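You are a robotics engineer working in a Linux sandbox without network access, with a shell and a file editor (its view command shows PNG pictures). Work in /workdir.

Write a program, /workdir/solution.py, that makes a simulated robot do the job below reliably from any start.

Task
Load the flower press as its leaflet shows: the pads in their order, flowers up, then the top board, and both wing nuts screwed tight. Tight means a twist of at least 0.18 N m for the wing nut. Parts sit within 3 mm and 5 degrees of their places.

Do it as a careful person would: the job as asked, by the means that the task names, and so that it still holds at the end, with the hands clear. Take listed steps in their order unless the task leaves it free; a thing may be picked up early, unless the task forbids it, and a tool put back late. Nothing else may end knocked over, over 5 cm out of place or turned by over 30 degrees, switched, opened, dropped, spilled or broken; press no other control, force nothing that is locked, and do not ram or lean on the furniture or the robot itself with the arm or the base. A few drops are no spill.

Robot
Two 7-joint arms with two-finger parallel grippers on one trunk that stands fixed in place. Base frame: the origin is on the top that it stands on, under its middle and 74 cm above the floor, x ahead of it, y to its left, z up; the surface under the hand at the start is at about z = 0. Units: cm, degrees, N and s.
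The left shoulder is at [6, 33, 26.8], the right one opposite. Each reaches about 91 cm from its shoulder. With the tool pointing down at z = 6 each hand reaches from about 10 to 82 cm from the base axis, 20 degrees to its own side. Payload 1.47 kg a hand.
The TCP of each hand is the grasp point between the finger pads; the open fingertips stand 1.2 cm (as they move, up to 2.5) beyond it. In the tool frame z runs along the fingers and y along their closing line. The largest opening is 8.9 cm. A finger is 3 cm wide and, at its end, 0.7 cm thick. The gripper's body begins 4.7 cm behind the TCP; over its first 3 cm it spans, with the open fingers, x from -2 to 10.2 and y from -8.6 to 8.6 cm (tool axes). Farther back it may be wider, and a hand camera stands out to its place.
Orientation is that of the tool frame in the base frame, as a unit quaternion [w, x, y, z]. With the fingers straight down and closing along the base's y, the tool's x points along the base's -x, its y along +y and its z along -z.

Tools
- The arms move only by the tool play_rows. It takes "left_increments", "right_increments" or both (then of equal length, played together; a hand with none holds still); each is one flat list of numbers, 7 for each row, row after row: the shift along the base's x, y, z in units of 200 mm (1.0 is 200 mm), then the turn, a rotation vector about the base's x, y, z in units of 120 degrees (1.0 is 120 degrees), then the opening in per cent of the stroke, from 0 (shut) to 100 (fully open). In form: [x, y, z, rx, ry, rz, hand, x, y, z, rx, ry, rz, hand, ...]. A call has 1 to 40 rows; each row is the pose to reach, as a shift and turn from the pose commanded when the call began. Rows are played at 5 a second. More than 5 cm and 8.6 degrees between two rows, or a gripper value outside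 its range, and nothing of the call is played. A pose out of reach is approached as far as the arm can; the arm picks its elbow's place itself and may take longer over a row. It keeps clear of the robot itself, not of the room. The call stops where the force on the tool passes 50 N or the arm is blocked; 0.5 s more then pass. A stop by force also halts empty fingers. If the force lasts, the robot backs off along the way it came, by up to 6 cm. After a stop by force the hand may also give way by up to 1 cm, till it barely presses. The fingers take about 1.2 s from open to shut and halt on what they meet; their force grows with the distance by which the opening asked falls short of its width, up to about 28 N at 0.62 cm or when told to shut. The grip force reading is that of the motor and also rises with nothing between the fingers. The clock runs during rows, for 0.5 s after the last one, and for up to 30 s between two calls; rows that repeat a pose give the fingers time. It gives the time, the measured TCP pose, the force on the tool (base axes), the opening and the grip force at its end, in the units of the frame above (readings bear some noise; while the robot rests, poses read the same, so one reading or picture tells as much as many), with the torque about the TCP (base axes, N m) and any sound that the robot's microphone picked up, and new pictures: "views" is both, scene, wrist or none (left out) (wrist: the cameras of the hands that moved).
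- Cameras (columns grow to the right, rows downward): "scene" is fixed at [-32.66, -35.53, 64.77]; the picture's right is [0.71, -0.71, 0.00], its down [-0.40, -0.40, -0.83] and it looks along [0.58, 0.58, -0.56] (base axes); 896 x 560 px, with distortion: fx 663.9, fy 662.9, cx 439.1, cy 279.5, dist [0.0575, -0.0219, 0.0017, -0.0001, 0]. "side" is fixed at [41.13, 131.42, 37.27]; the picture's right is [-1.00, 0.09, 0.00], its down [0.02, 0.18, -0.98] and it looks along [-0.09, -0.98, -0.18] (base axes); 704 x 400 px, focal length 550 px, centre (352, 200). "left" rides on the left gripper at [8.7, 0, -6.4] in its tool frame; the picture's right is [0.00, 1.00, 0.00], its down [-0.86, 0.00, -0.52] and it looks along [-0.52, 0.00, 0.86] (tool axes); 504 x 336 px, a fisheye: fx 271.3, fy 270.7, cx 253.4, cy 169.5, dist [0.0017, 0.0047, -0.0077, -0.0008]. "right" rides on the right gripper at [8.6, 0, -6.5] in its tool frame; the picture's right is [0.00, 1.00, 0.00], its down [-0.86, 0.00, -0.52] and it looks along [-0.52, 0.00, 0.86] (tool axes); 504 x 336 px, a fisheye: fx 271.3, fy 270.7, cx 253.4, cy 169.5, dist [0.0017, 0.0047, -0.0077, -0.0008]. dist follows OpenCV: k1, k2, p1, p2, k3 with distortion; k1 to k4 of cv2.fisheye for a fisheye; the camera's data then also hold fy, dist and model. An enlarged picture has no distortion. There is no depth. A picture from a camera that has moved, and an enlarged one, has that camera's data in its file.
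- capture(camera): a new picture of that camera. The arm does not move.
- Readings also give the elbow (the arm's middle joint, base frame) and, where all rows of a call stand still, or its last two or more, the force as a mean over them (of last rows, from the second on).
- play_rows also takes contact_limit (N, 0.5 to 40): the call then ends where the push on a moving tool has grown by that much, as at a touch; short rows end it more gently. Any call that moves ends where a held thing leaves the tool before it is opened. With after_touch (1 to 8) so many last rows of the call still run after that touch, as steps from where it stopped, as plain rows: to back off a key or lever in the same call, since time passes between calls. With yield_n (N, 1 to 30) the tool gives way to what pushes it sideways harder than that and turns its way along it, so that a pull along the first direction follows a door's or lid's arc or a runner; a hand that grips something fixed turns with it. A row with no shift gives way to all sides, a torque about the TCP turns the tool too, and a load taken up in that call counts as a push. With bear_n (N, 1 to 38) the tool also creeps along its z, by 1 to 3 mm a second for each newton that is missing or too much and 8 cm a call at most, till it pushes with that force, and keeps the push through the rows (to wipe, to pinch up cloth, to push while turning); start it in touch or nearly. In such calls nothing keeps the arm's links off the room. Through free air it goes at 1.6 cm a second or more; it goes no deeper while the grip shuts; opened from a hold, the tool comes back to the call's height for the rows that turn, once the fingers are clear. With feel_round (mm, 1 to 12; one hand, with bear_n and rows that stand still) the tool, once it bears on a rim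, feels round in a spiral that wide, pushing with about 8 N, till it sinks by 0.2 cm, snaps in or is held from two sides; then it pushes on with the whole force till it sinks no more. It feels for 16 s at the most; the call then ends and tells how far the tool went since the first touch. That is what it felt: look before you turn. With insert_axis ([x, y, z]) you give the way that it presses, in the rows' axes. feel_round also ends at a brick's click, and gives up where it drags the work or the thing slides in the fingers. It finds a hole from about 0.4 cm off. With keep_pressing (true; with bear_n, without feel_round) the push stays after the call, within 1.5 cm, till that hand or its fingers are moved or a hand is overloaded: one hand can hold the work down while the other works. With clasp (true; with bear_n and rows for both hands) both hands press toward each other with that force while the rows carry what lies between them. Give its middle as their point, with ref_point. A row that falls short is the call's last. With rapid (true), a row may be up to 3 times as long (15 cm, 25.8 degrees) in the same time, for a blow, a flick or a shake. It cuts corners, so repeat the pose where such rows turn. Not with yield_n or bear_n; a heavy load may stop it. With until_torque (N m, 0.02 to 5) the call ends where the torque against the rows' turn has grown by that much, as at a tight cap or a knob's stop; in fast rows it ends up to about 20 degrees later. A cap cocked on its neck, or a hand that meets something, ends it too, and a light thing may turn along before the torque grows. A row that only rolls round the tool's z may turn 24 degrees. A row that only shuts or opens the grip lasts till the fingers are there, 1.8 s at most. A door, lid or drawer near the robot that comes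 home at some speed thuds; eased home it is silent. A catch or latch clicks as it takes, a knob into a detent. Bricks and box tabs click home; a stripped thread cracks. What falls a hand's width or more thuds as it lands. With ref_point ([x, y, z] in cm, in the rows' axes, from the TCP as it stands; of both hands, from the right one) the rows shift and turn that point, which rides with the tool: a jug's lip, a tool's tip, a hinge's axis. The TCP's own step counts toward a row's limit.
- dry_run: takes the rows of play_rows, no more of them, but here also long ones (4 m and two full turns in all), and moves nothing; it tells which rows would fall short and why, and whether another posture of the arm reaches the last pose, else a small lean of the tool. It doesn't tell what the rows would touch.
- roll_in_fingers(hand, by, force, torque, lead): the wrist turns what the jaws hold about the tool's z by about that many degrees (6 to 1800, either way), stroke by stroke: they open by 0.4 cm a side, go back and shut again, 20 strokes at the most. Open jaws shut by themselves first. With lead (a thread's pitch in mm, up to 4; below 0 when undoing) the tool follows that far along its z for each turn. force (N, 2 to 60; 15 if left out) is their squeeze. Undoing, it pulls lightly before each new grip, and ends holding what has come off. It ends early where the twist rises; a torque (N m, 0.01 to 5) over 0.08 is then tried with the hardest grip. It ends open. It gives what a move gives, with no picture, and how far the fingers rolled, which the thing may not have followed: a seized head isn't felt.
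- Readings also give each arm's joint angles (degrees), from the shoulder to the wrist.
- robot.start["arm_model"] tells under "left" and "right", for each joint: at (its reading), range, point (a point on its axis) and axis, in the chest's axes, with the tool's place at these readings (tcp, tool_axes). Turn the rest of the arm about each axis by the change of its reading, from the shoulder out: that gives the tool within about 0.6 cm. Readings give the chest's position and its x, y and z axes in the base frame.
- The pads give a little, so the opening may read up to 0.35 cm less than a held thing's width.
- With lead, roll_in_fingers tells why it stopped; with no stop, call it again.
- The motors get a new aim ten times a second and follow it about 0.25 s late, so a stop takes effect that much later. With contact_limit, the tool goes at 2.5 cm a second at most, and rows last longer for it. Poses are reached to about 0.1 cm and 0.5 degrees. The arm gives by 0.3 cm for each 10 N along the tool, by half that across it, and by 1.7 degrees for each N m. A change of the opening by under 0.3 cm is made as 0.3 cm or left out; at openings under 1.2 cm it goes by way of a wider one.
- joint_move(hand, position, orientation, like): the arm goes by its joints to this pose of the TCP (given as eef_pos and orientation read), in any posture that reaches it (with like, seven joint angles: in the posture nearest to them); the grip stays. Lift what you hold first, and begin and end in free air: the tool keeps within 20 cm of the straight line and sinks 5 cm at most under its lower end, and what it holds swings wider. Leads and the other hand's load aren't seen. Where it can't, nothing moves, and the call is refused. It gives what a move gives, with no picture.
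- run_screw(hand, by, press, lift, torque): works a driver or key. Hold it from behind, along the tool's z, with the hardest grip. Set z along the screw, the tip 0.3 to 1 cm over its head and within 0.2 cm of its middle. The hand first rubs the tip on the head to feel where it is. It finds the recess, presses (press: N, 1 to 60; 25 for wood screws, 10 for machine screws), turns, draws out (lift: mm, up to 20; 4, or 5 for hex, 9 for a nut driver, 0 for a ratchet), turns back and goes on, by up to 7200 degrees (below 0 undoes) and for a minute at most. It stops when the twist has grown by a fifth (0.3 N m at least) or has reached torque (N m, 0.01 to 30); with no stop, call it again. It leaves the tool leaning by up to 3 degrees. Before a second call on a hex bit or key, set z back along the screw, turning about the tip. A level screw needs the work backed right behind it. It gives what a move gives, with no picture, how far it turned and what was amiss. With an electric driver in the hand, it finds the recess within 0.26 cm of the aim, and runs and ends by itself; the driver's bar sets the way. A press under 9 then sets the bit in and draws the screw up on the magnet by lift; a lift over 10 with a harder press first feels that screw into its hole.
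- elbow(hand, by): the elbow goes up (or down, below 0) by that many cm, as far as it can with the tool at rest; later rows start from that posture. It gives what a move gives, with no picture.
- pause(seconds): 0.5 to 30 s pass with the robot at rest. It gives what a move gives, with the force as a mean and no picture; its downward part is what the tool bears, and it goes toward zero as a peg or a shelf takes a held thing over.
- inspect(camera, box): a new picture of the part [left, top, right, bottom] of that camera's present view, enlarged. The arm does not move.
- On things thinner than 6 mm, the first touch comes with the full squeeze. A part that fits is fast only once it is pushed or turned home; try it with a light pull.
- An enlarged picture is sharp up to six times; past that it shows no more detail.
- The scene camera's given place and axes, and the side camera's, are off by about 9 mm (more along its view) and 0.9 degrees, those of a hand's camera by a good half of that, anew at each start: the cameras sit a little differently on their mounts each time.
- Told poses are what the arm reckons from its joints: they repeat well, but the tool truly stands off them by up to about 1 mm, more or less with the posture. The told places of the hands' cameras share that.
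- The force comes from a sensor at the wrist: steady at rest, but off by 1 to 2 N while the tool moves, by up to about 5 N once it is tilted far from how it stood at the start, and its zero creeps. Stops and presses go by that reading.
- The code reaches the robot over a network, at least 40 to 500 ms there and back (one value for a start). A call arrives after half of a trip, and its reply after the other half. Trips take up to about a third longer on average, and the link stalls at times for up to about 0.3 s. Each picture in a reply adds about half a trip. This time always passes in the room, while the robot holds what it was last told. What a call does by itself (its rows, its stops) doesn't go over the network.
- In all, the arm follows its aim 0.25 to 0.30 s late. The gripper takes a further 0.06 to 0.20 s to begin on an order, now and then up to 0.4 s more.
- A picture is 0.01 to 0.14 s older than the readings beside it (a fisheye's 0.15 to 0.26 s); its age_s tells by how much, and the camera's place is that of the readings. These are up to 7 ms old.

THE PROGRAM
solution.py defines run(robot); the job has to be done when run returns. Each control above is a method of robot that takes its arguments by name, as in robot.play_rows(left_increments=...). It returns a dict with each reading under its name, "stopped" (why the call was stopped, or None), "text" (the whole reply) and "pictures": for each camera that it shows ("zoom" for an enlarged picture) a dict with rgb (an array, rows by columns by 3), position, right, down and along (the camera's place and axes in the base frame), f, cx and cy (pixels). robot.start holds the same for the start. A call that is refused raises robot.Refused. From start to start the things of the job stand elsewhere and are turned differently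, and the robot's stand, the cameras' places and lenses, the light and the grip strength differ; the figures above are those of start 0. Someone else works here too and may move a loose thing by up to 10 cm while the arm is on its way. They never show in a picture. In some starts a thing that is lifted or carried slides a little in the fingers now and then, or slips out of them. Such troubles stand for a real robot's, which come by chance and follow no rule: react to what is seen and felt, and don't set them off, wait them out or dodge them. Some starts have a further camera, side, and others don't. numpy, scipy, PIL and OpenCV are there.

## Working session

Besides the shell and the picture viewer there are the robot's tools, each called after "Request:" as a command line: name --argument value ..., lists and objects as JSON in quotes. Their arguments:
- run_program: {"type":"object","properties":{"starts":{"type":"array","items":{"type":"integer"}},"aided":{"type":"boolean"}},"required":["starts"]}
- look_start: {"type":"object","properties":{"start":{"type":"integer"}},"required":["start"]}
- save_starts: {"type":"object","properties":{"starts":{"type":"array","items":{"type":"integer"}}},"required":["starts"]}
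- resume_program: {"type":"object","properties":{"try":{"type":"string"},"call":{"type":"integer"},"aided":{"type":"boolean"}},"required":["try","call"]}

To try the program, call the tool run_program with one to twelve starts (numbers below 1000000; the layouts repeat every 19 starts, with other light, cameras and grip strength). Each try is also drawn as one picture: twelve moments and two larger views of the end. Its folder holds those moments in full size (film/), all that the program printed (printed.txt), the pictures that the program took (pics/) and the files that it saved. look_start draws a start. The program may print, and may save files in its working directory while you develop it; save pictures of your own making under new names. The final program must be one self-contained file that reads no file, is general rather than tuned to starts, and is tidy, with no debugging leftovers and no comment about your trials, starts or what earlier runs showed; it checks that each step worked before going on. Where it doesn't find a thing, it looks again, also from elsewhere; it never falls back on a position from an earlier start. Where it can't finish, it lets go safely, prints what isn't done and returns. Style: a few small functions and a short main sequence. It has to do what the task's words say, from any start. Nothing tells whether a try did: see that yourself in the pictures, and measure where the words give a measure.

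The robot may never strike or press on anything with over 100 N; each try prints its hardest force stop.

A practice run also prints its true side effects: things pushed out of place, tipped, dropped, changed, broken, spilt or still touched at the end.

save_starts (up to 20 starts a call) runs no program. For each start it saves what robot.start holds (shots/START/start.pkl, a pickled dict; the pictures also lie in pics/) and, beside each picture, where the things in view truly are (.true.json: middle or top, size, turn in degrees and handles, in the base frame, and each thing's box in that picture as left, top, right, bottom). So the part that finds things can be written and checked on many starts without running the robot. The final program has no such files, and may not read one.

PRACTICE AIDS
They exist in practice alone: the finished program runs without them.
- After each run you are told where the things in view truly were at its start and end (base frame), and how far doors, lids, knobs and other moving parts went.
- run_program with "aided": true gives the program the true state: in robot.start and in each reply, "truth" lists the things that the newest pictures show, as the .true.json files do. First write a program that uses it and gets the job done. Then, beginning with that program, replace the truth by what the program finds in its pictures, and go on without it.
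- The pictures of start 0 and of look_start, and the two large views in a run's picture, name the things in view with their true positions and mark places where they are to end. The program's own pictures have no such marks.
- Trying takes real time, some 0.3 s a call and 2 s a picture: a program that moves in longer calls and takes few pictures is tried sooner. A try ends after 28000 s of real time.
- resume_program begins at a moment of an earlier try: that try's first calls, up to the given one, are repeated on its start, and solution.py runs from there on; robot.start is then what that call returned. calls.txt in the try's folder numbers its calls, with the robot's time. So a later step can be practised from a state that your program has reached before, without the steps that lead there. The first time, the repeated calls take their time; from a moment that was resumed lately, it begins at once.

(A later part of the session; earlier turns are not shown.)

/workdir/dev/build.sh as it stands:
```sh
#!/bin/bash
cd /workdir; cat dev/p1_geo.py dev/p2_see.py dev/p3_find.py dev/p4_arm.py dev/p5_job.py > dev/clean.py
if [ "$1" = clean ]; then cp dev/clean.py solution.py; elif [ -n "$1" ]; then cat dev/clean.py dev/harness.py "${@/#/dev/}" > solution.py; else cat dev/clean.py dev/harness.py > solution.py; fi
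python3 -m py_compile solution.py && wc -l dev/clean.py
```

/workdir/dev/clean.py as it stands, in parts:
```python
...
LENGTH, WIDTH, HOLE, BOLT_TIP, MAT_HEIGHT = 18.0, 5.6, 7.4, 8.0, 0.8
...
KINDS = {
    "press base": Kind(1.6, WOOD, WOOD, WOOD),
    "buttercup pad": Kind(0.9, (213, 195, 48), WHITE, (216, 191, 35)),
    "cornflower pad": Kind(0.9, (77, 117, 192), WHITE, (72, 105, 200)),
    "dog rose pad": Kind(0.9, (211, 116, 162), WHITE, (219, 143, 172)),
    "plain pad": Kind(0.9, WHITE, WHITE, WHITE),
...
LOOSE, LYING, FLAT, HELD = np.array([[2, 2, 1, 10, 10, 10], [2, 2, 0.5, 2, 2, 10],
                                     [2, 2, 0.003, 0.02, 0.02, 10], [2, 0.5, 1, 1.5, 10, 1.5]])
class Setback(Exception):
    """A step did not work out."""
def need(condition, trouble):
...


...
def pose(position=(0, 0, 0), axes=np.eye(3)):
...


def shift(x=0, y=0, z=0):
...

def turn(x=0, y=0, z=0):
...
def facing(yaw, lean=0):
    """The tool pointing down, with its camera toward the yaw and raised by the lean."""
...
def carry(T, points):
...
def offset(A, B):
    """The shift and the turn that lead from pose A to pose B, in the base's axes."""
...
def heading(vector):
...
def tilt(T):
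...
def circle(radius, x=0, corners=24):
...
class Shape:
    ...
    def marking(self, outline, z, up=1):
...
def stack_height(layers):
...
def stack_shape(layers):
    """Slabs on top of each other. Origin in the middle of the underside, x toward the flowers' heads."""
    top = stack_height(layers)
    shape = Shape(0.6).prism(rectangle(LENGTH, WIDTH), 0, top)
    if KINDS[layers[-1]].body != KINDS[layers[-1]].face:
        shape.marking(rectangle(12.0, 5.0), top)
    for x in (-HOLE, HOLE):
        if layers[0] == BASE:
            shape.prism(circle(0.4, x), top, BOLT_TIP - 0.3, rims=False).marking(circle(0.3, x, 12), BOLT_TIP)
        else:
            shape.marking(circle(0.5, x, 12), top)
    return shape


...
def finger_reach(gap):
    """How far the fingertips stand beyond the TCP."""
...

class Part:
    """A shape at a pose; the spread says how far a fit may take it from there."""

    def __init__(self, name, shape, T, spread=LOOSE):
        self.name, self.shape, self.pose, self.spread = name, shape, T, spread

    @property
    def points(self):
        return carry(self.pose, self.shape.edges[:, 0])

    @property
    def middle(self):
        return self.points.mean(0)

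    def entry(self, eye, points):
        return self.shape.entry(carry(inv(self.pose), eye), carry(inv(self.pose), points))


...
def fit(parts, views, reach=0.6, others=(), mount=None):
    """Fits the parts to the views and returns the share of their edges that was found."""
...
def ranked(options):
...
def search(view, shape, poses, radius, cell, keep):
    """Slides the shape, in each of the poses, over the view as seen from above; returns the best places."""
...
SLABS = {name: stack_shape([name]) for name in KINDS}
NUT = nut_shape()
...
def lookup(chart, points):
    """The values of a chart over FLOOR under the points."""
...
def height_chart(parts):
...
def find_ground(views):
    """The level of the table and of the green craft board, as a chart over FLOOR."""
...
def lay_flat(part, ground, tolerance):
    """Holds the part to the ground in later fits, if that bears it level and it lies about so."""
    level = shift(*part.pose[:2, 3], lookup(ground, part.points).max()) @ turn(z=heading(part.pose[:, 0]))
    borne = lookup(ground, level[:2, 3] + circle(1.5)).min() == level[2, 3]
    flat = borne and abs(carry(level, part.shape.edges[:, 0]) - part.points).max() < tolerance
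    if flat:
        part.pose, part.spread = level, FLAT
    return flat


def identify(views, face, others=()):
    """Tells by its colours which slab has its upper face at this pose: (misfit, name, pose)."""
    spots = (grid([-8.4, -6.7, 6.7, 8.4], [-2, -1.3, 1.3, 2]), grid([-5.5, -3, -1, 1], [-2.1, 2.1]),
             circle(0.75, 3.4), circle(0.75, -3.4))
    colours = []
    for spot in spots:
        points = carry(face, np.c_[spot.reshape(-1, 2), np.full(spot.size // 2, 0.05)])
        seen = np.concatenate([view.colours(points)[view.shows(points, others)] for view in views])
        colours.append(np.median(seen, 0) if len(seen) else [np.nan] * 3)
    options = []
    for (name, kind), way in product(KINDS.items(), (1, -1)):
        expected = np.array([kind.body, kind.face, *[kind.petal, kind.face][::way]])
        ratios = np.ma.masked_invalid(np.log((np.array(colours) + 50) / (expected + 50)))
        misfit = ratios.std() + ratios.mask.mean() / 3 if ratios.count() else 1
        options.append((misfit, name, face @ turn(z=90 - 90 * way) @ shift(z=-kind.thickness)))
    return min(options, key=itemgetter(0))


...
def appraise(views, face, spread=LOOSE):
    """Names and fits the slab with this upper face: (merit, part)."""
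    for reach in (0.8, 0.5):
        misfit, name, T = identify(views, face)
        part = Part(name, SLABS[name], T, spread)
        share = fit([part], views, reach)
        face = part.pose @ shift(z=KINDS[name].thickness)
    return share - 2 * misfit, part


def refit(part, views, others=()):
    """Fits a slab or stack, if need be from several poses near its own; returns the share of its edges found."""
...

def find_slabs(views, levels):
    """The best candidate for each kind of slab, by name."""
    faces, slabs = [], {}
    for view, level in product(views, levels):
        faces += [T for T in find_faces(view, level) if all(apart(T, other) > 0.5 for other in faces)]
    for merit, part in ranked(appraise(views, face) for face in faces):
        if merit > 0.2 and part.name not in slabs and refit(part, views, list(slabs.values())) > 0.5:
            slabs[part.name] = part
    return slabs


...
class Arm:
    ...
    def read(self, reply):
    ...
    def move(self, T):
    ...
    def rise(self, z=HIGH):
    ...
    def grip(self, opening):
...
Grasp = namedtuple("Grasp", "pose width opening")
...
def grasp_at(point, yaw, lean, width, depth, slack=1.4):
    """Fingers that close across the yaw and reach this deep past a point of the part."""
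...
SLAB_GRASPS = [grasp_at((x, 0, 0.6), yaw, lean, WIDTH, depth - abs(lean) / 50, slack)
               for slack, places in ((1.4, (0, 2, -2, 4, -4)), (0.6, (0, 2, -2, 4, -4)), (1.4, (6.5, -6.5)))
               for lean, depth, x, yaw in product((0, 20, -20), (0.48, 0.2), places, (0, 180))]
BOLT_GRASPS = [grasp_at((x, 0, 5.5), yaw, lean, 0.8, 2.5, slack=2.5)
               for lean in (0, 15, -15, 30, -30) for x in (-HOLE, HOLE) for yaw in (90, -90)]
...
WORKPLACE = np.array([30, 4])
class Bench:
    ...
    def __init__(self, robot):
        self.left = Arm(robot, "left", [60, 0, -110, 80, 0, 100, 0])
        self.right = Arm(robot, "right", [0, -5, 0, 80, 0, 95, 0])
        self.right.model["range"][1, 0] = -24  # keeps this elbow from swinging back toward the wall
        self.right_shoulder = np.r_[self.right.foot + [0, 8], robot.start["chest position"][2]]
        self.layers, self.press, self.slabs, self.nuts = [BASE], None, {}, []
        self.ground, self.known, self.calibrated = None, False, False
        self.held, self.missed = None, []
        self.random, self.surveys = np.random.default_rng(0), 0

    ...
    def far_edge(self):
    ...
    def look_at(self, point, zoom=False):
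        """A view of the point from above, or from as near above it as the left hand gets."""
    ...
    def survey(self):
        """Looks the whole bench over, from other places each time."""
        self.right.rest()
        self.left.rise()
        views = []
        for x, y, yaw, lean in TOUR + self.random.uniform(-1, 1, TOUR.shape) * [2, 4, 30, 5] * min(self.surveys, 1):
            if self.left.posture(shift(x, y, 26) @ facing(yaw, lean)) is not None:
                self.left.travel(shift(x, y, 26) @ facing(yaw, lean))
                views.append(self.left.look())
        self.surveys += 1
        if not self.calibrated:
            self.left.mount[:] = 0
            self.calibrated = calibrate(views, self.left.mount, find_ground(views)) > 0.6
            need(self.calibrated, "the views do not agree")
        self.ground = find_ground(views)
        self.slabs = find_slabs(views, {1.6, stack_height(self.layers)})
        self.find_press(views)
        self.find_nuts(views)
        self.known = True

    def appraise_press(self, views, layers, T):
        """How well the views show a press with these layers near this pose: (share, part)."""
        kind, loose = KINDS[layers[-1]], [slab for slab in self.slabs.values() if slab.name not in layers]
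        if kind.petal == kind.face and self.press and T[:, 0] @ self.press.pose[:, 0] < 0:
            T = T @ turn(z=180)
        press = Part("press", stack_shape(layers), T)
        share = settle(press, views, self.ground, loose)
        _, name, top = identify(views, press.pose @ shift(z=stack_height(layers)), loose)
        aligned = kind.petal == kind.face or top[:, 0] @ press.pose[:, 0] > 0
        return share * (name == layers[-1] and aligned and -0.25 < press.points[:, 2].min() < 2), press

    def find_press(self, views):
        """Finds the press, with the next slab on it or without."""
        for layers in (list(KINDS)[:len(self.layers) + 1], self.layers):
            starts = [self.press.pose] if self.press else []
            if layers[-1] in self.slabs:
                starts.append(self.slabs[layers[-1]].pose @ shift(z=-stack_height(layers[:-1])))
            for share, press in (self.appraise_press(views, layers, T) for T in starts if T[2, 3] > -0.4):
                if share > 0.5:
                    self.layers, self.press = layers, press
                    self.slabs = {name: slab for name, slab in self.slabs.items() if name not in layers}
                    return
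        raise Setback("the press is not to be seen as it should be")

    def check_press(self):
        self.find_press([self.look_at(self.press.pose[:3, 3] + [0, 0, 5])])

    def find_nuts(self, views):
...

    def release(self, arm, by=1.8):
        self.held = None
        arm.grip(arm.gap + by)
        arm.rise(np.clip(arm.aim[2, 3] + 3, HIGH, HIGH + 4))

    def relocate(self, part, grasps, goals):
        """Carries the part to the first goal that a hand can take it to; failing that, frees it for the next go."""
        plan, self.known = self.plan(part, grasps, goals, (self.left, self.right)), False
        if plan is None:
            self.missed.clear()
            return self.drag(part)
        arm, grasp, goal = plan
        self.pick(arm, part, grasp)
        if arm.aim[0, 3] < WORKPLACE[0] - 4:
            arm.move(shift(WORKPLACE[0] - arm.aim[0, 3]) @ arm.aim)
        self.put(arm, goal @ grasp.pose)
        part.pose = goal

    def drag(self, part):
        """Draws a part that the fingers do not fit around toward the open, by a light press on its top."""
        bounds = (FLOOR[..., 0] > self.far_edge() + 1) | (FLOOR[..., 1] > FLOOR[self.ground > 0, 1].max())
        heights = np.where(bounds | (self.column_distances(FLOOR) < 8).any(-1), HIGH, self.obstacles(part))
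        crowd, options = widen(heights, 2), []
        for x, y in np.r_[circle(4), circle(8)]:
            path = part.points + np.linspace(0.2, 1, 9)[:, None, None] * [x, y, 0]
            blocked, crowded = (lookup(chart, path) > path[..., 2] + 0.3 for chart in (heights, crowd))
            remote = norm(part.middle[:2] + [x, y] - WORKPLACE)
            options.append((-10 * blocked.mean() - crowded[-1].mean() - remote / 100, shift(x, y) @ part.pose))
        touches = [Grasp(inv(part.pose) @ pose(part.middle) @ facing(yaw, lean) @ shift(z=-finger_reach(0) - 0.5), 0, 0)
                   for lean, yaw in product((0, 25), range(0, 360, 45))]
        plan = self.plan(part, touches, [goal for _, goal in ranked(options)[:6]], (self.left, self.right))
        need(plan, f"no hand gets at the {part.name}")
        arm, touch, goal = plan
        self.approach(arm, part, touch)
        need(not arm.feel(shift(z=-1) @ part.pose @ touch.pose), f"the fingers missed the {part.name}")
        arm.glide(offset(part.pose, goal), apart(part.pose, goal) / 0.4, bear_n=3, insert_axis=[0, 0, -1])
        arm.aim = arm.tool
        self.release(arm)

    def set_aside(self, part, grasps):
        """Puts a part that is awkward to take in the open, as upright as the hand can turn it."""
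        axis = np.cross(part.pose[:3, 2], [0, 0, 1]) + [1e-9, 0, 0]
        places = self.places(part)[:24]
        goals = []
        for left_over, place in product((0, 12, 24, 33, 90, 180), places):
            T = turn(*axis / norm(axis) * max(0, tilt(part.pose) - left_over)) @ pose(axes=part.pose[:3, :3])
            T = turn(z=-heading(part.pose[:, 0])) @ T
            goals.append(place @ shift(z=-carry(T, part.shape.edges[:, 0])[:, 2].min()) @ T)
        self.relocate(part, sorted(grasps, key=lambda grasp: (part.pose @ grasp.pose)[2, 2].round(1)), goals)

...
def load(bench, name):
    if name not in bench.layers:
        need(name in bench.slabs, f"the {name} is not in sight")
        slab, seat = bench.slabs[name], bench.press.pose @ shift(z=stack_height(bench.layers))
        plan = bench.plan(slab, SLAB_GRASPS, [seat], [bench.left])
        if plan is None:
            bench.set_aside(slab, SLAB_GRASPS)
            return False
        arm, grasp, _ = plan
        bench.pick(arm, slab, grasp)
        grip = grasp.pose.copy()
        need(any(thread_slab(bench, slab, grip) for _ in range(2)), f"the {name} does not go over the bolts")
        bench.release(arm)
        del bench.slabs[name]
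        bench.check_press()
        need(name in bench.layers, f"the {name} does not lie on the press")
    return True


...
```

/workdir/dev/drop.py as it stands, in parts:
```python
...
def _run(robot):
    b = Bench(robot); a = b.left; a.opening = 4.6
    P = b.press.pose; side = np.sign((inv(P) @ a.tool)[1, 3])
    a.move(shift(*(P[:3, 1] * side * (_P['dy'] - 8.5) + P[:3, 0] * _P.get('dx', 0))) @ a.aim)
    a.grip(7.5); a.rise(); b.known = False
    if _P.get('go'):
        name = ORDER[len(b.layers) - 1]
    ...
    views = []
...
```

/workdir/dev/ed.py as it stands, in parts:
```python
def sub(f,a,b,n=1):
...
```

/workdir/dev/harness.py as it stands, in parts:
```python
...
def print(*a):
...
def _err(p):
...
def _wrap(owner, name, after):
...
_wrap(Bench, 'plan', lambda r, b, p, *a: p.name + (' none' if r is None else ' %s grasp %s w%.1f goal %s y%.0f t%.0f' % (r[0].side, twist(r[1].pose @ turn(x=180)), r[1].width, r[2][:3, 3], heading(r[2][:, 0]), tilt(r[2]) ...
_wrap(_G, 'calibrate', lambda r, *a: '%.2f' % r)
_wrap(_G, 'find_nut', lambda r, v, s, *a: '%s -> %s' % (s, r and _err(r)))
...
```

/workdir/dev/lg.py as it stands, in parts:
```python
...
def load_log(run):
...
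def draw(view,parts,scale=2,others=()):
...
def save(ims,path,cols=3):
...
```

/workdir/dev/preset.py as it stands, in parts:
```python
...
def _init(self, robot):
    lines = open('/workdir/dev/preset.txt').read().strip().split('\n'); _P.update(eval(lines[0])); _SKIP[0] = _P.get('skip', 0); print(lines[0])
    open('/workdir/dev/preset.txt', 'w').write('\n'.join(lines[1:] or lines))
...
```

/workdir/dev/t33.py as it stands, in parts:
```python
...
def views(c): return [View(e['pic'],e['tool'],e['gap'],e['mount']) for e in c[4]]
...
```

View /workdir/v/a.png

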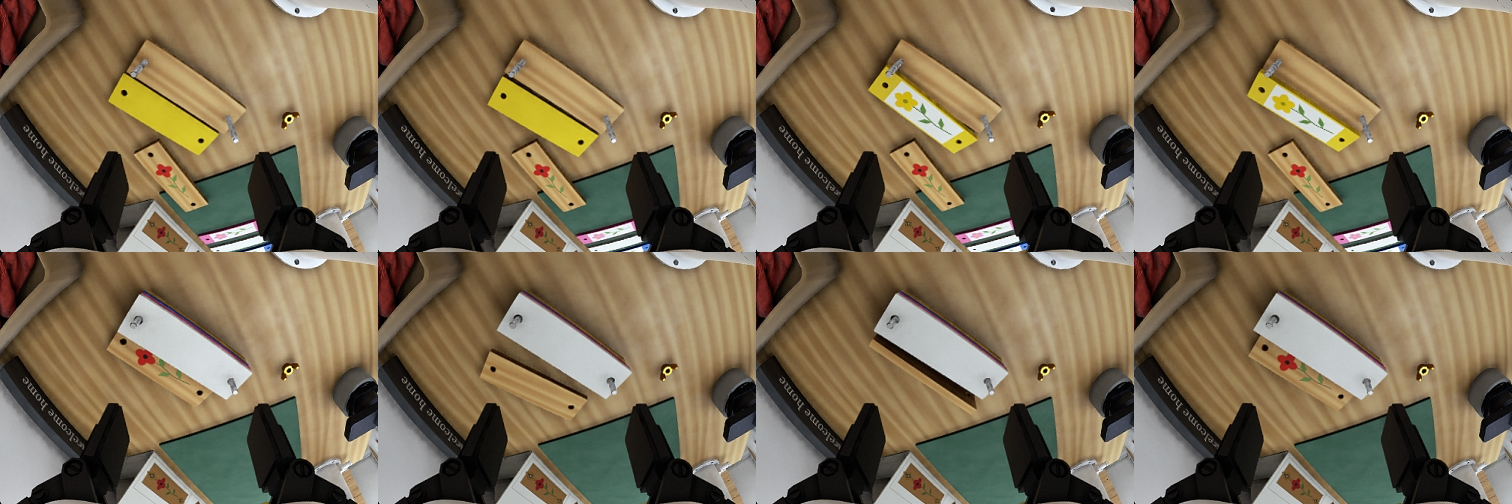

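```bash
cd /workdir/dev; mkdir -p bak19; cp p?_*.py bak19/; cat ed.py; cat > e7.py <<'E'
from ed import sub
sub(1, """            shape.marking(circle(0.5, x, 12), top)
""", """            shape.marking(circle(0.5, x, 12), top).marking(circle(0.5, x, 12), 0, -1)
""")
sub(1, """class Part:
""", """def grounded(shape, T, z):
    \"\"\"The pose T, raised or lowered till the shape's lowest point is at z.\"\"\"
    return shift(z=z - carry(T, shape.edges[:, 0])[:, 2].min()) @ T


class Part:
""")
sub(3, """    level = shift(*part.pose[:2, 3], lookup(ground, part.points).max()) @ turn(z=heading(part.pose[:, 0]))
    borne = lookup(ground, level[:2, 3] + circle(1.5)).min() == level[2, 3]
""", """    level = shift(*part.pose[:2, 3]) @ turn(z=heading(part.pose[:, 0])) @ turn(x=180 * (tilt(part.pose) > 90))
    height = lookup(ground, part.points).max()
    level, borne = grounded(part.shape, level, height), lookup(ground, level[:2, 3] + circle(1.5)).min() == height
""")
sub(3, '''def identify(views, face, others=()):
    """Tells by its colours which slab has its upper face at this pose: (misfit, name, pose)."""''',
'''def identify(views, face, others=(), names=KINDS):
    """Tells by its colours which slab shows a face at this pose, and which way round it lies: (misfit, name, pose)."""''')
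sub(3, """    for (name, kind), way in product(KINDS.items(), (1, -1)):
        expected = np.array([kind.body, kind.face, *[kind.petal, kind.face][::way]])
        ratios = np.ma.masked_invalid(np.log((np.array(colours) + 50) / (expected + 50)))
        misfit = ratios.std() + ratios.mask.mean() / 3 if ratios.count() else 1
        options.append((misfit, name, face @ turn(z=90 - 90 * way) @ shift(z=-kind.thickness)))
""", """    for name in names:
        thickness, body, card, petal = KINDS[name]
        for expected, doubt, T in (([body, card, petal, card], 0, shift(z=-thickness)),
                                   ([body, card, card, petal], 0, shift(z=-thickness) @ turn(z=180)),
                                   ([body] * 4, 0.02, turn(x=180))):
            ratios = np.ma.masked_invalid(np.log(np.add(colours, 50) / np.add(expected, 50)))
            options.append((doubt + (ratios.std() + ratios.mask.mean() / 3 if ratios.count() else 1), name, face @ T))
""")
sub(3, """        face = part.pose @ shift(z=KINDS[name].thickness)
""", """        face = part.pose @ inv(T) @ face
""")
E
python3 e7.py; ./build.sh; cat > t61.py <<'E'
from lg import *
import time
def find_tumbled(views, name, spot, ground, others):
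    thickness, heights, options = KINDS[name].thickness, np.maximum(ground, height_chart(others)), []
    turns = [turn(z=yaw) @ turn(x=roll) for yaw in range(0, 180, 4) for roll in range(0, 360, 20)]
    for z in (1, 3, 5.5, 8):
        for score, T in search(views[-1], SLABS[name], [shift(*spot[:2], z) @ T for T in turns], 12, 0.25, 400):
            slab = Part(name, SLABS[name], T)
            clear = slab.points[:, 2] - lookup(heights, slab.points)
            if np.percentile(clear, 10) > -1.5 and clear.min() < 1.5 and all(abs(slab.points - o.points).max() > 1 for _, o in options):
                options.append((score, slab))
    print(len(options))
    found = []
    for score, slab in ranked(options)[:40]:
        fit([slab], views, 0.8, others)
        misfit, _, slab.pose = min((identify(views, slab.pose @ face, [slab, *others], [name]) for face in (shift(z=thickness), turn(x=180))), key=itemgetter(0))
        share = fit([slab], views, 0.4, others)
        clear = slab.points[:, 2] - lookup(heights, slab.points)
        found.append((share - 2 * misfit, slab, score, share, misfit, np.percentile(clear, 10), clear.min()))
    for m, s, *r in ranked(found)[:4]: print('   %.2f'%m, s.middle, round(heading(s.pose[:,0])), round(tilt(s.pose)), np.array(r))
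    return ranked(found)[0][1]
if __name__=='__main__':
  ims=[]
  for r in list(range(21,29))+[60]:
    if r<60:
        L=load_log('%03d_start57'%r); views=[e['view'] for e in L]; n=1 if r<25 else 5; P=shift(27.96,-23.05)@turn(z=-61); spot=carry(P,[0,3,0])
    else:
        L=load_log('019_start60'); views=[L[k]['view'] for k in (37,38,40,41,39)]; n=5; P=shift(32.14,-24.62)@turn(z=5); spot=P[:3,3]
    layers=list(KINDS)[:n]; name=list(KINDS)[n]; press=Part('press',stack_shape(layers),P,FLAT); ground=find_ground(views)
    sl=find_slabs(views[:5],{1.6,stack_height(layers)})
    print(r,name,'flat finder:',[(p.middle,round(tilt(p.pose))) for k,p in sl.items() if k==name])
    t=time.time(); s=find_tumbled(views,name,spot,ground,[press]+[p for k,p in sl.items() if k not in layers and k!=name]); print('  %.1fs'%(time.time()-t))
    ims.append(draw(views[-1],[s,press],1))
  save(ims,'/workdir/v/a.png',3)
E
python3 t61.py
```

```text
def sub(f,a,b,n=1):
    f='/workdir/dev/'+{'1':'p1_geo.py','2':'p2_see.py','3':'p3_find.py','4':'p4_arm.py','5':'p5_job.py','h':'harness.py'}.get(str(f),str(f))
    s=open(f).read(); assert s.count(a)==n,(f,a,s.count(a)); open(f,'w').write(s.replace(a,b))
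1197 dev/clean.py
21 buttercup pad flat finder: [(array([ 33.62, -20.34,   0.44]), 179)]
555
   0.91 [ 33.62 -20.34   0.44] 119 180 [0.9  0.99 0.04 0.07 0.06]
   0.90 [ 33.62 -20.34   0.44] 119 180 [0.93 0.99 0.04 0.07 0.06]
   0.90 [ 33.62 -20.34   0.44] 119 180 [0.99 0.99 0.04 0.07 0.06]
   0.90 [ 33.62 -20.34   0.44] 119 180 [0.9  0.99 0.04 0.07 0.06]
  12.2s
22 buttercup pad flat finder: [(array([ 33.59, -19.84,   0.46]), 179)]
550
   0.85 [ 33.58 -19.84   0.44] 120 180 [0.95 0.93 0.04 0.08 0.07]
   0.85 [ 33.58 -19.84   0.44] 120 180 [0.97 0.93 0.04 0.08 0.07]
   0.85 [ 33.58 -19.85   0.44] 120 180 [0.99 0.93 0.04 0.08 0.07]
   0.85 [ 33.58 -19.85   0.44] 120 180 [0.9  0.93 0.04 0.07 0.07]
  11.9s
23 buttercup pad flat finder: [(array([ 32.37, -20.8 ,   1.71]), 16)]
586
   0.70 [ 32.36 -20.79   1.7 ] -68 16 [0.95 0.79 0.04 0.39 0.06]
   0.69 [ 32.36 -20.79   1.7 ] -68 16 [0.89 0.79 0.05 0.39 0.06]
   0.69 [ 32.36 -20.79   1.7 ] -68 16 [0.94 0.78 0.05 0.39 0.06]
   0.69 [ 32.36 -20.79   1.7 ] -68 16 [0.97 0.78 0.05 0.39 0.06]
  12.0s
24 buttercup pad flat finder: [(array([ 32.33, -20.67,   1.58]), 20)]
577
   0.69 [ 32.33 -20.67   1.56] -61 20 [0.92 0.78 0.05 0.14 0.05]
   0.69 [ 32.33 -20.67   1.56] -61 20 [0.96 0.78 0.05 0.14 0.05]
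   0.68 [ 32.33 -20.67   1.55] -61 20 [0.97 0.78 0.05 0.14 0.05]
   0.67 [ 32.33 -20.67   1.56] -61 19 [0.9  0.78 0.06 0.16 0.06]
  11.4s
25 top board flat finder: [(array([ 33.51, -20.64,   0.71]), 1)]
517
   0.55 [ 31.04 -21.32   2.43] 119 90 [ 0.91  0.69  0.07 -0.39 -0.41]
   0.54 [ 31.09 -21.25   2.44] 119 91 [ 0.92  0.68  0.07 -0.37 -0.41]
   0.45 [ 28.09 -23.02   4.66] 119 180 [ 0.96  0.93  0.24 -1.14 -3.64]
   0.45 [ 28.1  -23.02   4.66] 119 180 [ 0.92  0.93  0.24 -1.14 -3.64]
  10.7s
26 top board flat finder: []
519
   0.91 [ 36.72 -17.91   0.67] 124 180 [0.93 1.   0.04 0.07 0.07]
   0.91 [ 36.72 -17.91   0.67] 124 180 [0.94 1.   0.04 0.07 0.07]
   0.91 [ 36.72 -17.91   0.67] 124 180 [0.95 1.   0.04 0.07 0.07]
   0.91 [ 36.72 -17.91   0.67] 124 180 [0.98 1.   0.04 0.07 0.07]
  11.1s
27 top board flat finder: []
487
   0.65 [ 32.34 -20.33   2.89] 116 98 [ 0.95  0.82  0.09  0.05 -0.01]
   0.64 [ 32.34 -20.33   2.89] 116 98 [ 0.95  0.82  0.09  0.05 -0.01]
   0.51 [ 31.65 -21.17   2.83] 116 103 [ 0.96  0.61  0.05 -0.03 -0.03]
   0.42 [ 28.09 -23.14   4.68] 119 180 [ 0.9   0.9   0.24 -1.11 -3.6 ]
  10.4s
28 top board flat finder: [(array([ 33.  , -19.45,   0.68]), 1)]
525
   0.47 [ 28.01 -23.08   4.66] 118 180 [ 0.9   0.95  0.24 -1.14 -3.64]
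   0.47 [ 28.01 -23.08   4.65] 118 180 [ 0.97  0.95  0.24 -1.14 -3.64]
   0.43 [ 32.59 -19.49   2.72] -64 92 [ 0.86  0.5   0.04 -0.35 -0.77]
   0.41 [ 32.78 -19.53   1.38] -61 53 [ 0.9   0.46  0.02 -1.13 -1.45]
  10.5s
60 top board flat finder: [(array([47.53,  7.67,  4.79]), 5)]
476
   0.80 [ 31.56 -28.57   3.92] 1 123 [ 0.95  0.91  0.05  0.36 -0.69]
   0.78 [ 31.31 -29.64   1.72] 2 119 [ 0.96  0.89  0.06 -1.18 -2.05]
   0.76 [ 31.13 -30.55  -0.03] 2 118 [ 0.95  0.87  0.06 -2.87 -3.67]
   0.75 [ 32.13 -23.43   7.93] 5 48 [0.94 0.86 0.06 0.28 0.26]
  8.4s
```

```bash
cd /workdir/dev; cat t55.py | head -40; cat > e8.py <<'E'
from ed import sub
sub(3, '''def find_slabs(views, levels):
    """The best candidate for each kind of slab, by name."""''', '''def find_slabs(views, levels, leaflet):
    """The best candidate for each kind of slab, by name. What stands high beyond this x is a picture on the leaflet."""''')
sub(3, """        if merit > 0.2 and part.name not in slabs and refit(part, views, list(slabs.values())) > 0.5:
            slabs[part.name] = part
    return slabs
""", '''        printed = part.middle[0] > leaflet and part.middle[2] > 2.5
        if merit > 0.2 and not printed and part.name not in slabs and refit(part, views, list(slabs.values())) > 0.5:
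            slabs[part.name] = part
    return slabs


def rests(part, heights, tolerance):
    """Whether the part lies on what the chart shows, neither sunk into it nor floating over it."""
    gaps = part.points[:, 2] - lookup(heights, part.points)
    return np.percentile(gaps, 10) > -tolerance and gaps.min() < tolerance


def find_tumbled(views, name, spot, heights, others):
    """The slab of this name near the spot, however it lies, or None. The last two views are close ones."""
    turns = [turn(z=yaw) @ turn(x=roll) for yaw, roll in product(range(0, 180, 4), range(0, 360, 20))]
    faces, found = (shift(z=KINDS[name].thickness), turn(x=180)), [(0.5, None)]
    for view, z in product(views[-2:], (1, 3, 5.5, 8)):
        hits = search(view, SLABS[name], [shift(*spot[:2], z) @ T for T in turns], 12, 0.25, 200)
        slabs = [Part(name, SLABS[name], T) for _, T in hits]
        for slab in [slab for slab in slabs if rests(slab, heights, 1.5)][:10]:
            fit([slab], views, 0.8, others)
            sides = [identify(views, slab.pose @ face, [slab, *others], [name]) for face in faces]
            misfit, _, slab.pose = min(sides, key=itemgetter(0))
            found.append(((fit([slab], views, 0.4, others) - 2 * misfit) * rests(slab, heights, 0.5), slab))
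    return ranked(found)[0][1]
''')
sub(4, """BOLT_GRASPS = [""", """FLIP_GRASPS = [grasp_at((x, 0, 1.5), yaw, lean, WIDTH, 0) for lean in (64, 56) for x, yaw in ((-7, 0), (7, 180))]
FACE_DOWN_GRASPS = [grasp._replace(pose=shift(z=0.9) @ turn(x=180) @ grasp.pose) for grasp in FLIP_GRASPS + SLAB_GRASPS]
BOLT_GRASPS = [""")
sub(5, "        self.held, self.missed = None, []\n", "        self.held, self.dropped, self.missed = None, None, []\n")
sub(5, """        self.slabs = find_slabs(views, {1.6, stack_height(self.layers)})
        self.find_press(views)
""", """        self.slabs = find_slabs(views, {1.6, stack_height(self.layers)}, self.far_edge())
        due = ORDER[len(self.layers) - 1:][:1]
        if due and due[0] not in self.slabs and self.dropped is not None:
            self.find_dropped(views, due[0])
        self.find_press(views, self.layers)
""")
sub(5, '''    def appraise_press(self, views, layers, T):''', '''    def find_dropped(self, views, name):
        """Looks from two sides for a slab near where the hand last let go."""
        spot = np.r_[self.dropped[:2, 3] + self.random.uniform(-3, 3, 2), 10]
        views += [self.look_at(spot + side * self.dropped[:3, 1] * [1, 1, 0]) for side in (-6, 6)]
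        others = [part for part in (self.press, *self.slabs.values()) if part and part.name not in self.layers]
        slab = find_tumbled(views, name, spot, np.maximum(self.ground, height_chart(others)), others)
        need(slab, f"the {name} is not in sight")
        self.slabs[name] = slab

    def appraise_press(self, views, layers, T):''')
sub(5, """        _, name, top = identify(views, press.pose @ shift(z=stack_height(layers)), loose)
        aligned = kind.petal == kind.face or top[:, 0] @ press.pose[:, 0] > 0
        return share * (name == layers[-1] and aligned and -0.25 < press.points[:, 2].min() < 2), press

    def find_press(self, views):
        \"\"\"Finds the press, with the next slab on it or without.\"\"\"
        for layers in (list(KINDS)[:len(self.layers) + 1], self.layers):
            starts = [self.press.pose] if self.press else []
            if layers[-1] in self.slabs:
                starts.append(self.slabs[layers[-1]].pose @ shift(z=-stack_height(layers[:-1])))
            for share, press in (self.appraise_press(views, layers, T) for T in starts if T[2, 3] > -0.4):
                if share > 0.5:
                    self.layers, self.press = layers, press
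                    self.slabs = {name: slab for name, slab in self.slabs.items() if name not in layers}
                    return
        raise Setback("the press is not to be seen as it should be")

    def check_press(self):
        self.find_press([self.look_at(self.press.pose[:3, 3] + [0, 0, 5])])
""", """        face = press.pose @ shift(z=stack_height(layers))
        _, name, top = identify(views, face, loose)
        tallies = name == layers[-1] and (kind.petal == kind.face or norm(offset(top, face)) < 90)
        covered = lookup(height_chart(loose), press.points).max() > face[2, 3]
        return share * ((tallies or covered) and -0.25 < press.points[:, 2].min() < 2), press

    def find_press(self, views, layers):
        \"\"\"Finds the press with these layers, where it was or under a slab like its topmost.\"\"\"
        starts = [self.press.pose] if self.press else []
        if layers[-1] in self.slabs:
            starts.append(self.slabs[layers[-1]].pose @ shift(z=-stack_height(layers[:-1])))
        for share, press in (self.appraise_press(views, layers, T) for T in starts if T[2, 3] > -0.4):
            if share > 0.5:
                self.layers, self.press = layers, press
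                self.slabs = {name: slab for name, slab in self.slabs.items() if name not in layers}
                return
        raise Setback("the press is not to be seen as it should be")

    def check_press(self, *added):
        self.find_press([self.look_at(self.press.pose[:3, 3] + [0, 0, 5])], [*self.layers, *added])
""")
sub(5, """        del bench.slabs[name]
        bench.check_press()
        need(name in bench.layers, f"the {name} does not lie on the press")
""", """        del bench.slabs[name]
        bench.check_press(name)
""")
sub(5, "bench.set_aside(slab, SLAB_GRASPS)", "bench.set_aside(slab, SLAB_GRASPS + FACE_DOWN_GRASPS)")
sub(5, """    def release(self, arm, by=1.8):
        self.held = None
""", """    def release(self, arm, by=1.8):
        if self.held:
            self.dropped, self.held = self.held[0].tool, None
""")
sub(5, """        touches = [Grasp(inv(part.pose) @ pose(part.middle) @ facing(yaw, lean) @ shift(z=-finger_reach(0) - 0.5), 0, 0)
""", """        top = shift(*part.middle[:2], lookup(height_chart([part]), part.middle))
        touches = [Grasp(inv(part.pose) @ top @ facing(yaw, lean) @ shift(z=-finger_reach(0)), 0, 0)
""")
sub(5, """        axis = np.cross(part.pose[:3, 2], [0, 0, 1]) + [1e-9, 0, 0]
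        places = self.places(part)[:24]
        goals = []
        for left_over, place in product((0, 12, 24, 33, 90, 180), places):
            T = turn(*axis / norm(axis) * max(0, tilt(part.pose) - left_over)) @ pose(axes=part.pose[:3, :3])
            T = turn(z=-heading(part.pose[:, 0])) @ T
            goals.append(place @ shift(z=-carry(T, part.shape.edges[:, 0])[:, 2].min()) @ T)
""", """        T = turn(z=-heading(part.pose[:, 0])) @ pose(axes=part.pose[:3, :3])
        axes = [np.cross(T[:3, 2], [0, 0, 1]) + [1e-9, 0, 0]] if tilt(T) < 160 else [T[:3, 1], -T[:3, 1]]
        places = [place for yaw in (90, 270, 0, 180, 45, 135, 225, 315) for place in self.places(part, [yaw])[:3]]
        left_overs = (0, 12, 24, 33, 90, 180) if part.shape is NUT else (0, 55, 70, 180)
        goals = [place @ grounded(part.shape, turn(*axis / norm(axis) * max(0, tilt(T) - left_over)) @ T, 0)
                 for left_over, place, axis in product(left_overs, places, axes)]
""")
E
python3 e8.py; ./build.sh
```

```text
from t20 import *
for k in range(19):
    b=bench_for(k); b.slabs={}; b.nuts=[]; b.layers=list(KINDS); b.press=Part('press',stack_shape(b.layers),shift(34,-22)@turn(z=-30),FLAT); t=time.time()
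    P=[T for T in b.places(b.press,(0,180)) if all(workable(b,T@turn(z=s),e) for s,e in product((-8,8),(-1,1)))]
    print(k,len(P),[(*T[:3,3].round(1).tolist(),round(heading(T[:,0]))) for T in P[:4]],'%.1fs'%(time.time()-t))
for end in (-1,1):
  for x in range(24,38,2): print(x,''.join('#' if workable(b,shift(x,y),end) else '.' for y in range(-24,18,2)))
1234 dev/clean.py
```

```bash
cd /workdir/dev; cat > e9.py <<'E'
from ed import sub
sub(5, """        if arm.aim[0, 3] < WORKPLACE[0] - 4:
""", """        if abs(tilt(goal) - tilt(part.pose)) > 20:
            arm.rise(BOLT_TIP + 1 + norm(part.points - (part.pose @ grasp.pose)[:3, 3], axis=1).max())
        if arm.aim[0, 3] < WORKPLACE[0] - 4:
""")
s=open('drop.py').read()
s=s.replace("    a.move(shift(*(P","    if 'dy' in _P: a.move(shift(*(P").replace("a.grip(7.5); a.rise();","b.dropped = a.tool; a.grip(7.5); a.rise();")
open('drop.py','w').write(s)
sub('h', "_wrap(_G, 'calibrate',", "_wrap(_G, 'find_tumbled', lambda r, *a: str(r and _err(r)))\n_wrap(_G, 'calibrate',")
m=[-0.5007, 0.1883, -0.5082, -0.0043, 0.2348, -0.0444]
rows=[dict(start=57,layers=1,press=(27.96,-23.05,0,-61),mount=m,dy=0.7,go=1),dict(start=57,layers=5,press=(28.0,-23.1,0,-61),mount=m,dy=3.5,go=1),
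dict(start=60,layers=5,press=(32.14,-24.62,0,5),mount=[-0.7031, -0.1865, -0.5844, -0.0931, 0.1654, -0.0187],go=1)]
open('preset.txt','w').write('\n'.join(map(repr,rows)))
E
python3 e9.py; ./build.sh preset.py drop.py
```

```text
1236 dev/clean.py
```

Request:
resume_program --try "019_start57" --call 81 --aided true

```text
start 57: the program ran to its end; ended at 437 s after 163 calls; force stops 0; side effects: none; picture: runs/029_start57/film.png
truly, at the start (base frame, cm): press base middle [18.3, 18.9, 4.8], turned -90.0 degrees; buttercup pad middle [33.7, 8.4, 1.3], turned 0.0 degrees; cornflower pad middle [33.7, 35.4, 1.3], turned 0.0 degrees; dog rose pad middle [33.7, 17.4, 1.3], turned 0.0 degrees; plain pad middle [33.7, 26.4, 1.3], turned 0.0 degrees; top board middle [38.3, -7.7, 1.2], turned -84.0 degrees; wing nut middle [14.6, -11.6, 1.1], turned -155.0 degrees; wing nut middle [22.1, -3.1, 1.9], turned 19.0 degrees; leaflet middle [55.4, 17.9, 13.3], turned -90.0 degrees; craft board middle [28.8, 17.8, 0.4], turned -90.0 degrees; welcome sign middle [61.7, -21.4, 2.5], turned -90.0 degrees
truly, at the end (base frame, cm): press base middle [27.9, -23.0, 4.0], turned -61.0 degrees; buttercup pad middle [28.0, -23.0, 2.1], turned -61.0 degrees; cornflower pad middle [33.7, 35.4, 1.3], turned 0.0 degrees; dog rose pad middle [33.7, 17.4, 1.3], turned 0.0 degrees; plain pad middle [33.7, 26.4, 1.3], turned 0.0 degrees; top board middle [38.8, -7.7, 1.2], turned -76.0 degrees; wing nut middle [14.6, -11.6, 1.1], turned -155.0 degrees; wing nut middle [22.1, -3.1, 1.9], turned 19.0 degrees; welcome sign middle [61.7, -21.4, 2.5], turned -90.0 degrees; ironing basket middle [51.7, -51.1, 4.5], turned 0.0 degrees
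278:stopped in row 4 (left hand): the held thing left the tool;  | 436:Not done:  True | 436:clock 436.5 cpu 41
```

```bash
cd /workdir; cat > dev/tr.sh <<'E'
#!/bin/bash
# brief trace
grep -v "travel<\|pic [0-9]\|find_nut\|wing n \[\|move<rise<look" /workdir/runs/$1*/trace.txt | sed 's/J \[[^]]*\]//; s/the force on the tool changed.*/touch/' | cut -c1-${2:-170}
E
chmod +x dev/tr.sh; dev/tr.sh $(ls runs | tail -1) | head -70
```

```text
{'start': 57, 'layers': 1, 'press': (27.96, -23.05, 0, -61), 'mount': [-0.5007, 0.1883, -0.5082, -0.0043, 0.2348, -0.0444], 'dy': 0.7, 'go': 1}
   . 149.1 l move<<module> [ 28.56 -22.74  11.57] yaw -61 lean 0 F [0.2 0.1 0.2] Mz 0.01 gap 5.61   
   . 150.4 l grip<<module> [ 28.57 -22.74  11.56] yaw -61 lean 0 F [0.2 0.1 0.5] Mz 0.01 gap 7.56   
   . 151.3 l move<rise [ 28.58 -22.67  13.94] yaw -61 lean 0 F [0.2 0.2 0.3] Mz 0.00 gap 7.56   
181.6 appraise_press [0.5s] 1 0.85 press [ 28.04 -23.1    4.  ] y-61 t0 F err [ 0.14  0.   -0.  ] y0.4 t0
199.9 survey [7.8s] mount [-0.5   0.19 -0.51 -0.    0.23 -0.04] layers 1
      press [ 28.04 -23.1    4.  ] y-61 t0 F err [ 0.14  0.   -0.  ] y0.4 t0
      top bo [38.38 -7.67  1.26] y-84 t4 err [ 0.08 -0.07  0.06] y0.2 t4
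      butter [ 34.32 -21.04   0.53] y122 t179 err [ 0.12 -0.04  0.03] y0.5 t180
      plain  [33.79 26.36  1.24] y-0 t0 err [ 0.09 -0.04 -0.06] y-0.0 t0
      cornfl [33.81 35.36  1.24] y-0 t1 err [ 0.11 -0.04 -0.06] y-0.1 t0
      dog ro [33.8  17.38  1.28] y-0 t1 err [ 0.1  -0.02 -0.02] y-0.0 t0
199.9 plan [0.1s] buttercup pad none
199.9 plan [0.4s] buttercup pad none
199.9 plan [0.1s] buttercup pad left grasp [   0.      0.03   -2.42  -86.5  -157.58   -0.79] w0.0 goal [ 34.32 -17.04   0.98] y122 t179
   . 203.6 l move<rise<approach<drag [24.03 -4.06 13.97] yaw -25 lean 0 F [0.2 0.2 0.4] Mz 0.00 gap 7.56   
   . 205.6 l grip<approach<drag<relocate [24.03 -4.06 13.97] yaw -25 lean 0 F [0.1 0.3 0.4] Mz 0.00 gap 0.00   
208.6 look_again [0.1s] butter [ 34.29 -21.1    0.45] y122 t180 F err [ 0.09 -0.1  -0.05] y0.4 t180
   . 212.8 l feel<approach<drag<relocate [ 34.32 -21.09   6.32] yaw -0 lean 0 F [ 0.  -0.3  0.5] Mz 0.01 gap 0.00   
   . 215.2 l feel<drag<relocate<set_aside [ 34.37 -21.13   3.41] yaw -0 lean 0 F [-0.2 -0.1  0.8] Mz 0.00 gap 0.00  row 8 (left hand): touch
   . 218.1 l drag<relocate<set_aside<load [ 34.35 -17.1    3.37] yaw -0 lean 0 F [-0.3 -1.8  2.9] Mz 0.00 gap 0.00   
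   . 219.4 l grip<release<drag<relocate [ 34.43 -17.03   3.47] yaw -0 lean 0 F [-0.3 -0.4  4.6] Mz 0.00 gap 1.77   
   . 221.1 l move<rise<release<drag [ 34.34 -16.99  13.9 ] yaw -0 lean 0 F [-0.2  0.1 -0.1] Mz 0.01 gap 1.80   
221.1 load [1.6s] ==> False {'name': 'buttercup pad'}
241.9 appraise_press [2.0s] 1 0.84 press [ 28.03 -23.11   4.  ] y-61 t0 F err [ 0.13 -0.01  0.  ] y0.4 t0
257.5 survey [7.7s] mount [-0.5   0.19 -0.51 -0.    0.23 -0.04] layers 1
      press [ 28.03 -23.11   4.  ] y-61 t0 F err [ 0.13 -0.01  0.  ] y0.4 t0
      top bo [38.86 -7.66  1.28] y-76 t4 err [ 0.26 -0.06  0.08] y3.4 t4
      butter [ 34.44 -16.06   0.52] y122 t180 err [0.14 1.14 0.12] y0.5 t180
      plain  [33.79 26.37  1.24] y-0 t0 err [ 0.09 -0.03 -0.06] y-0.1 t0
      cornfl [33.8  35.35  1.29] y0 t0 err [ 0.1  -0.05 -0.01] y0.1 t0
      dog ro [33.8  17.38  1.22] y-0 t1 err [ 0.1  -0.02 -0.08] y-0.0 t0
257.5 plan [0.2s] buttercup pad none
257.5 plan [0.6s] buttercup pad left grasp [  8.79   0.    -1.81  -0.   124.     0.  ] w5.6 goal [32.   8.   9.3] y-1 t70
   . 261.4 l move<rise<approach<pick [20.32 -2.53 14.  ] yaw 161 lean 0 F [ 0.4 -0.1  0.3] Mz 0.01 gap 1.80   
   . 263.1 l grip<approach<pick<relocate [20.32 -2.53 13.99] yaw 161 lean 0 F [ 0.2 -0.1  0.2] Mz 0.01 gap 7.01   
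267.7 look_again [0.1s] butter [ 34.53 -16.07   0.45] y123 t180 F err [0.23 1.13 0.05] y0.6 t180
   . 272.8 l feel<approach<pick<relocate [28.48 -6.6   4.4 ] yaw -58 lean 56 F [ 0.  -0.1  0.3] Mz 0.02 gap 7.01   
   . 274.9 l feel<pick<relocate<set_aside [29.79 -8.66  2.65] yaw -58 lean 56 F [ 0.  -0.1  0.1] Mz 0.02 gap 7.01   
   . 276.4 l grip<close_on<pick<relocate [29.78 -8.66  2.67] yaw -58 lean 56 F [-0.2 -0.1  0.6] Mz 0.03 gap 5.61   
   . 278.0 l move<pick<relocate<set_aside [29.72 -8.63 11.92] yaw -58 lean 56 F [-0.1  0.2 -0.2] Mz 0.00 gap 4.59  row 4 (left hand): the held thing left the tool; the co
Setback: stopped in row 4 (left hand): the held thing left the tool; the commanded pose is now the measured one
   . 279.3 l grip<release<let_go [29.77 -8.63 11.96] yaw -58 lean 56 F [0.  0.  0.1] Mz 0.01 gap 7.60   
   . 280.5 l move<rise<release<let_go [29.71 -8.59 14.88] yaw -58 lean 56 F [ 0.1 -0.3  0.4] Mz 0.03 gap 7.60   
   . 281.4 r grip<release<let_go [ 51.5  -32.98  49.78] yaw 0 lean 10 F [-0.1  0.1 -0.2] Mz 0.02 gap 8.87   
303.3 appraise_press [2.2s] 1 0.83 press [ 28.01 -23.11   4.  ] y-61 t0 F err [ 0.11 -0.01  0.  ] y0.3 t0
320.8 survey [8.6s] mount [-0.5   0.19 -0.51 -0.    0.23 -0.04] layers 1
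      press [ 28.01 -23.11   4.  ] y-61 t0 F err [ 0.11 -0.01  0.  ] y0.3 t0
      butter [ 34.3  -15.66   0.56] y120 t179 err [ 0.1  -0.06  0.06] y0.1 t180
      top bo [38.85 -7.68  1.29] y-75 t4 err [0.05 0.02 0.09] y0.6 t4
      plain  [33.78 26.33  1.27] y-0 t0 err [ 0.08 -0.07 -0.03] y-0.1 t0
      dog ro [33.78 17.34  1.3 ] y-0 t0 err [ 0.08 -0.06  0.  ] y-0.0 t0
      cornfl [33.8  35.35  1.24] y-0 t1 err [ 0.1  -0.05 -0.06] y-0.0 t0
320.8 plan [0.2s] buttercup pad none
320.8 plan [0.6s] buttercup pad left grasp [  8.79   0.    -1.81  -0.   124.     0.  ] w5.6 goal [32.   8.   9.3] y-1 t70
   . 323.6 l move<rise<approach<pick [20.26 -3.29 14.02] yaw 182 lean 0 F [ 0.3 -0.1 -0.1] Mz 0.01 gap 7.60   
   . 325.2 l grip<approach<pick<relocate [20.25 -3.29 14.  ] yaw 182 lean 0 F [ 0.3  0.  -0.1] Mz 0.00 gap 7.01   
329.4 look_again [0.1s] butter [ 34.4  -15.69   0.45] y120 t180 F err [ 0.2  -0.09 -0.05] y0.3 t180
   . 334.4 l feel<approach<pick<relocate [28.7  -5.97  4.35] yaw -60 lean 56 F [ 0.1 -0.1  0.2] Mz 0.01 gap 7.01   
   . 336.3 l feel<pick<relocate<set_aside [29.98 -8.14  2.7 ] yaw -60 lean 56 F [0.2 0.1 0. ] Mz -0.01 gap 7.01   
   . 337.8 l grip<close_on<pick<relocate [29.95 -8.14  2.71] yaw -60 lean 56 F [-0.1  0.2  0.6] Mz 0.01 gap 5.61   
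   . 339.3 l move<pick<relocate<set_aside [29.93 -8.07 12.03] yaw -60 lean 56 F [ 0.3  0.  -0.1] Mz -0.03 gap 5.61   
   . 341.4 l move<rise<relocate<set_aside [29.92 -8.09 27.19] yaw -60 lean 56 F [ 0.1  0.  -0.2] Mz 0.00 gap 5.61   
   . 351.6 l feel<put<relocate<set_aside [36.64  7.88 16.51] yaw -0 lean 53 F [0.2 0.1 0.1] Mz 0.03 gap 5.61  row 23 (left hand): touch
   . 352.9 l grip<release<put<relocate [36.66  7.91 16.46] yaw -0 lean 53 F [0.3 0.2 0.3] Mz 0.03 gap 7.41   
   . 353.8 l move<rise<release<put [36.62  7.92 18.04] yaw -0 lean 53 F [0.2 0.1 0. ] Mz 0.02 gap 7.41   
353.8 load [1.6s] ==> False {'name': 'buttercup pad'}
380.7 appraise_press [2.3s] 1 0.83 press [ 28.02 -23.1    4.  ] y-61 t0 F err [0.12 0.   0.  ] y0.4 t0
400.0 survey [9.6s] mount [-0.5   0.19 -0.51 -0.    0.23 -0.04] layers 1
      press [ 28.02 -23.1    4.  ] y-61 t0 F err [0.12 0.   0.  ] y0.4 t0
```

```bash
cd /workdir/dev; python3 - <<'E'
from ed import sub
sub(4, "FLIP_GRASPS = [grasp_at((x, 0, 1.5), yaw, lean, WIDTH, 0) for lean in (64, 56) for x, yaw in ((-7, 0), (7, 180))]",
 "FLIP_GRASPS = [grasp_at((x, 0, z), yaw, lean, WIDTH, 0)\n               for lean, z in ((64, 1.4), (56, 1.3)) for x, yaw in ((-7, 0), (7, 180))]")
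E
./build.sh preset.py drop.py; cat preset.txt | cut -c1-60
```

```text
1237 dev/clean.py
{'start': 57, 'layers': 5, 'press': (28.0, -23.1, 0, -61), '
{'start': 60, 'layers': 5, 'press': (32.14, -24.62, 0, 5), '
```

Request:
resume_program --try "019_start57" --call 165 --aided true

```text
start 57: the program ran to its end; ended at 578 s after 141 calls; force stops 0; side effects: none; picture: runs/030_start57/film.png
truly, at the start (base frame, cm): press base middle [18.3, 18.9, 4.8], turned -90.0 degrees; buttercup pad middle [33.7, 8.4, 1.3], turned 0.0 degrees; cornflower pad middle [33.7, 35.4, 1.3], turned 0.0 degrees; dog rose pad middle [33.7, 17.4, 1.3], turned 0.0 degrees; plain pad middle [33.7, 26.4, 1.3], turned 0.0 degrees; top board middle [38.3, -7.7, 1.2], turned -84.0 degrees; wing nut middle [14.6, -11.6, 1.1], turned -155.0 degrees; wing nut middle [22.1, -3.1, 1.9], turned 19.0 degrees; leaflet middle [55.4, 17.9, 13.3], turned -90.0 degrees; craft board middle [28.8, 17.8, 0.4], turned -90.0 degrees; welcome sign middle [61.7, -21.4, 2.5], turned -90.0 degrees
truly, at the end (base frame, cm): press base middle [27.9, -23.1, 4.0], turned -61.0 degrees; buttercup pad middle [28.0, -23.2, 2.0], turned -61.0 degrees; cornflower pad middle [28.0, -23.2, 2.9], turned -61.0 degrees; dog rose pad middle [27.9, -23.1, 3.8], turned -61.0 degrees; plain pad middle [28.0, -23.1, 4.7], turned -61.0 degrees; top board middle [28.0, -23.2, 5.8], turned -61.0 degrees; wing nut middle [14.6, -11.6, 1.1], turned -155.0 degrees; wing nut middle [22.1, -3.1, 1.9], turned 19.0 degrees; welcome sign middle [61.7, -21.4, 2.5], turned -90.0 degrees; ironing basket middle [51.7, -51.1, 4.5], turned 0.0 degrees
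577:Not done:  True | 577:clock 577.2 cpu 79
```

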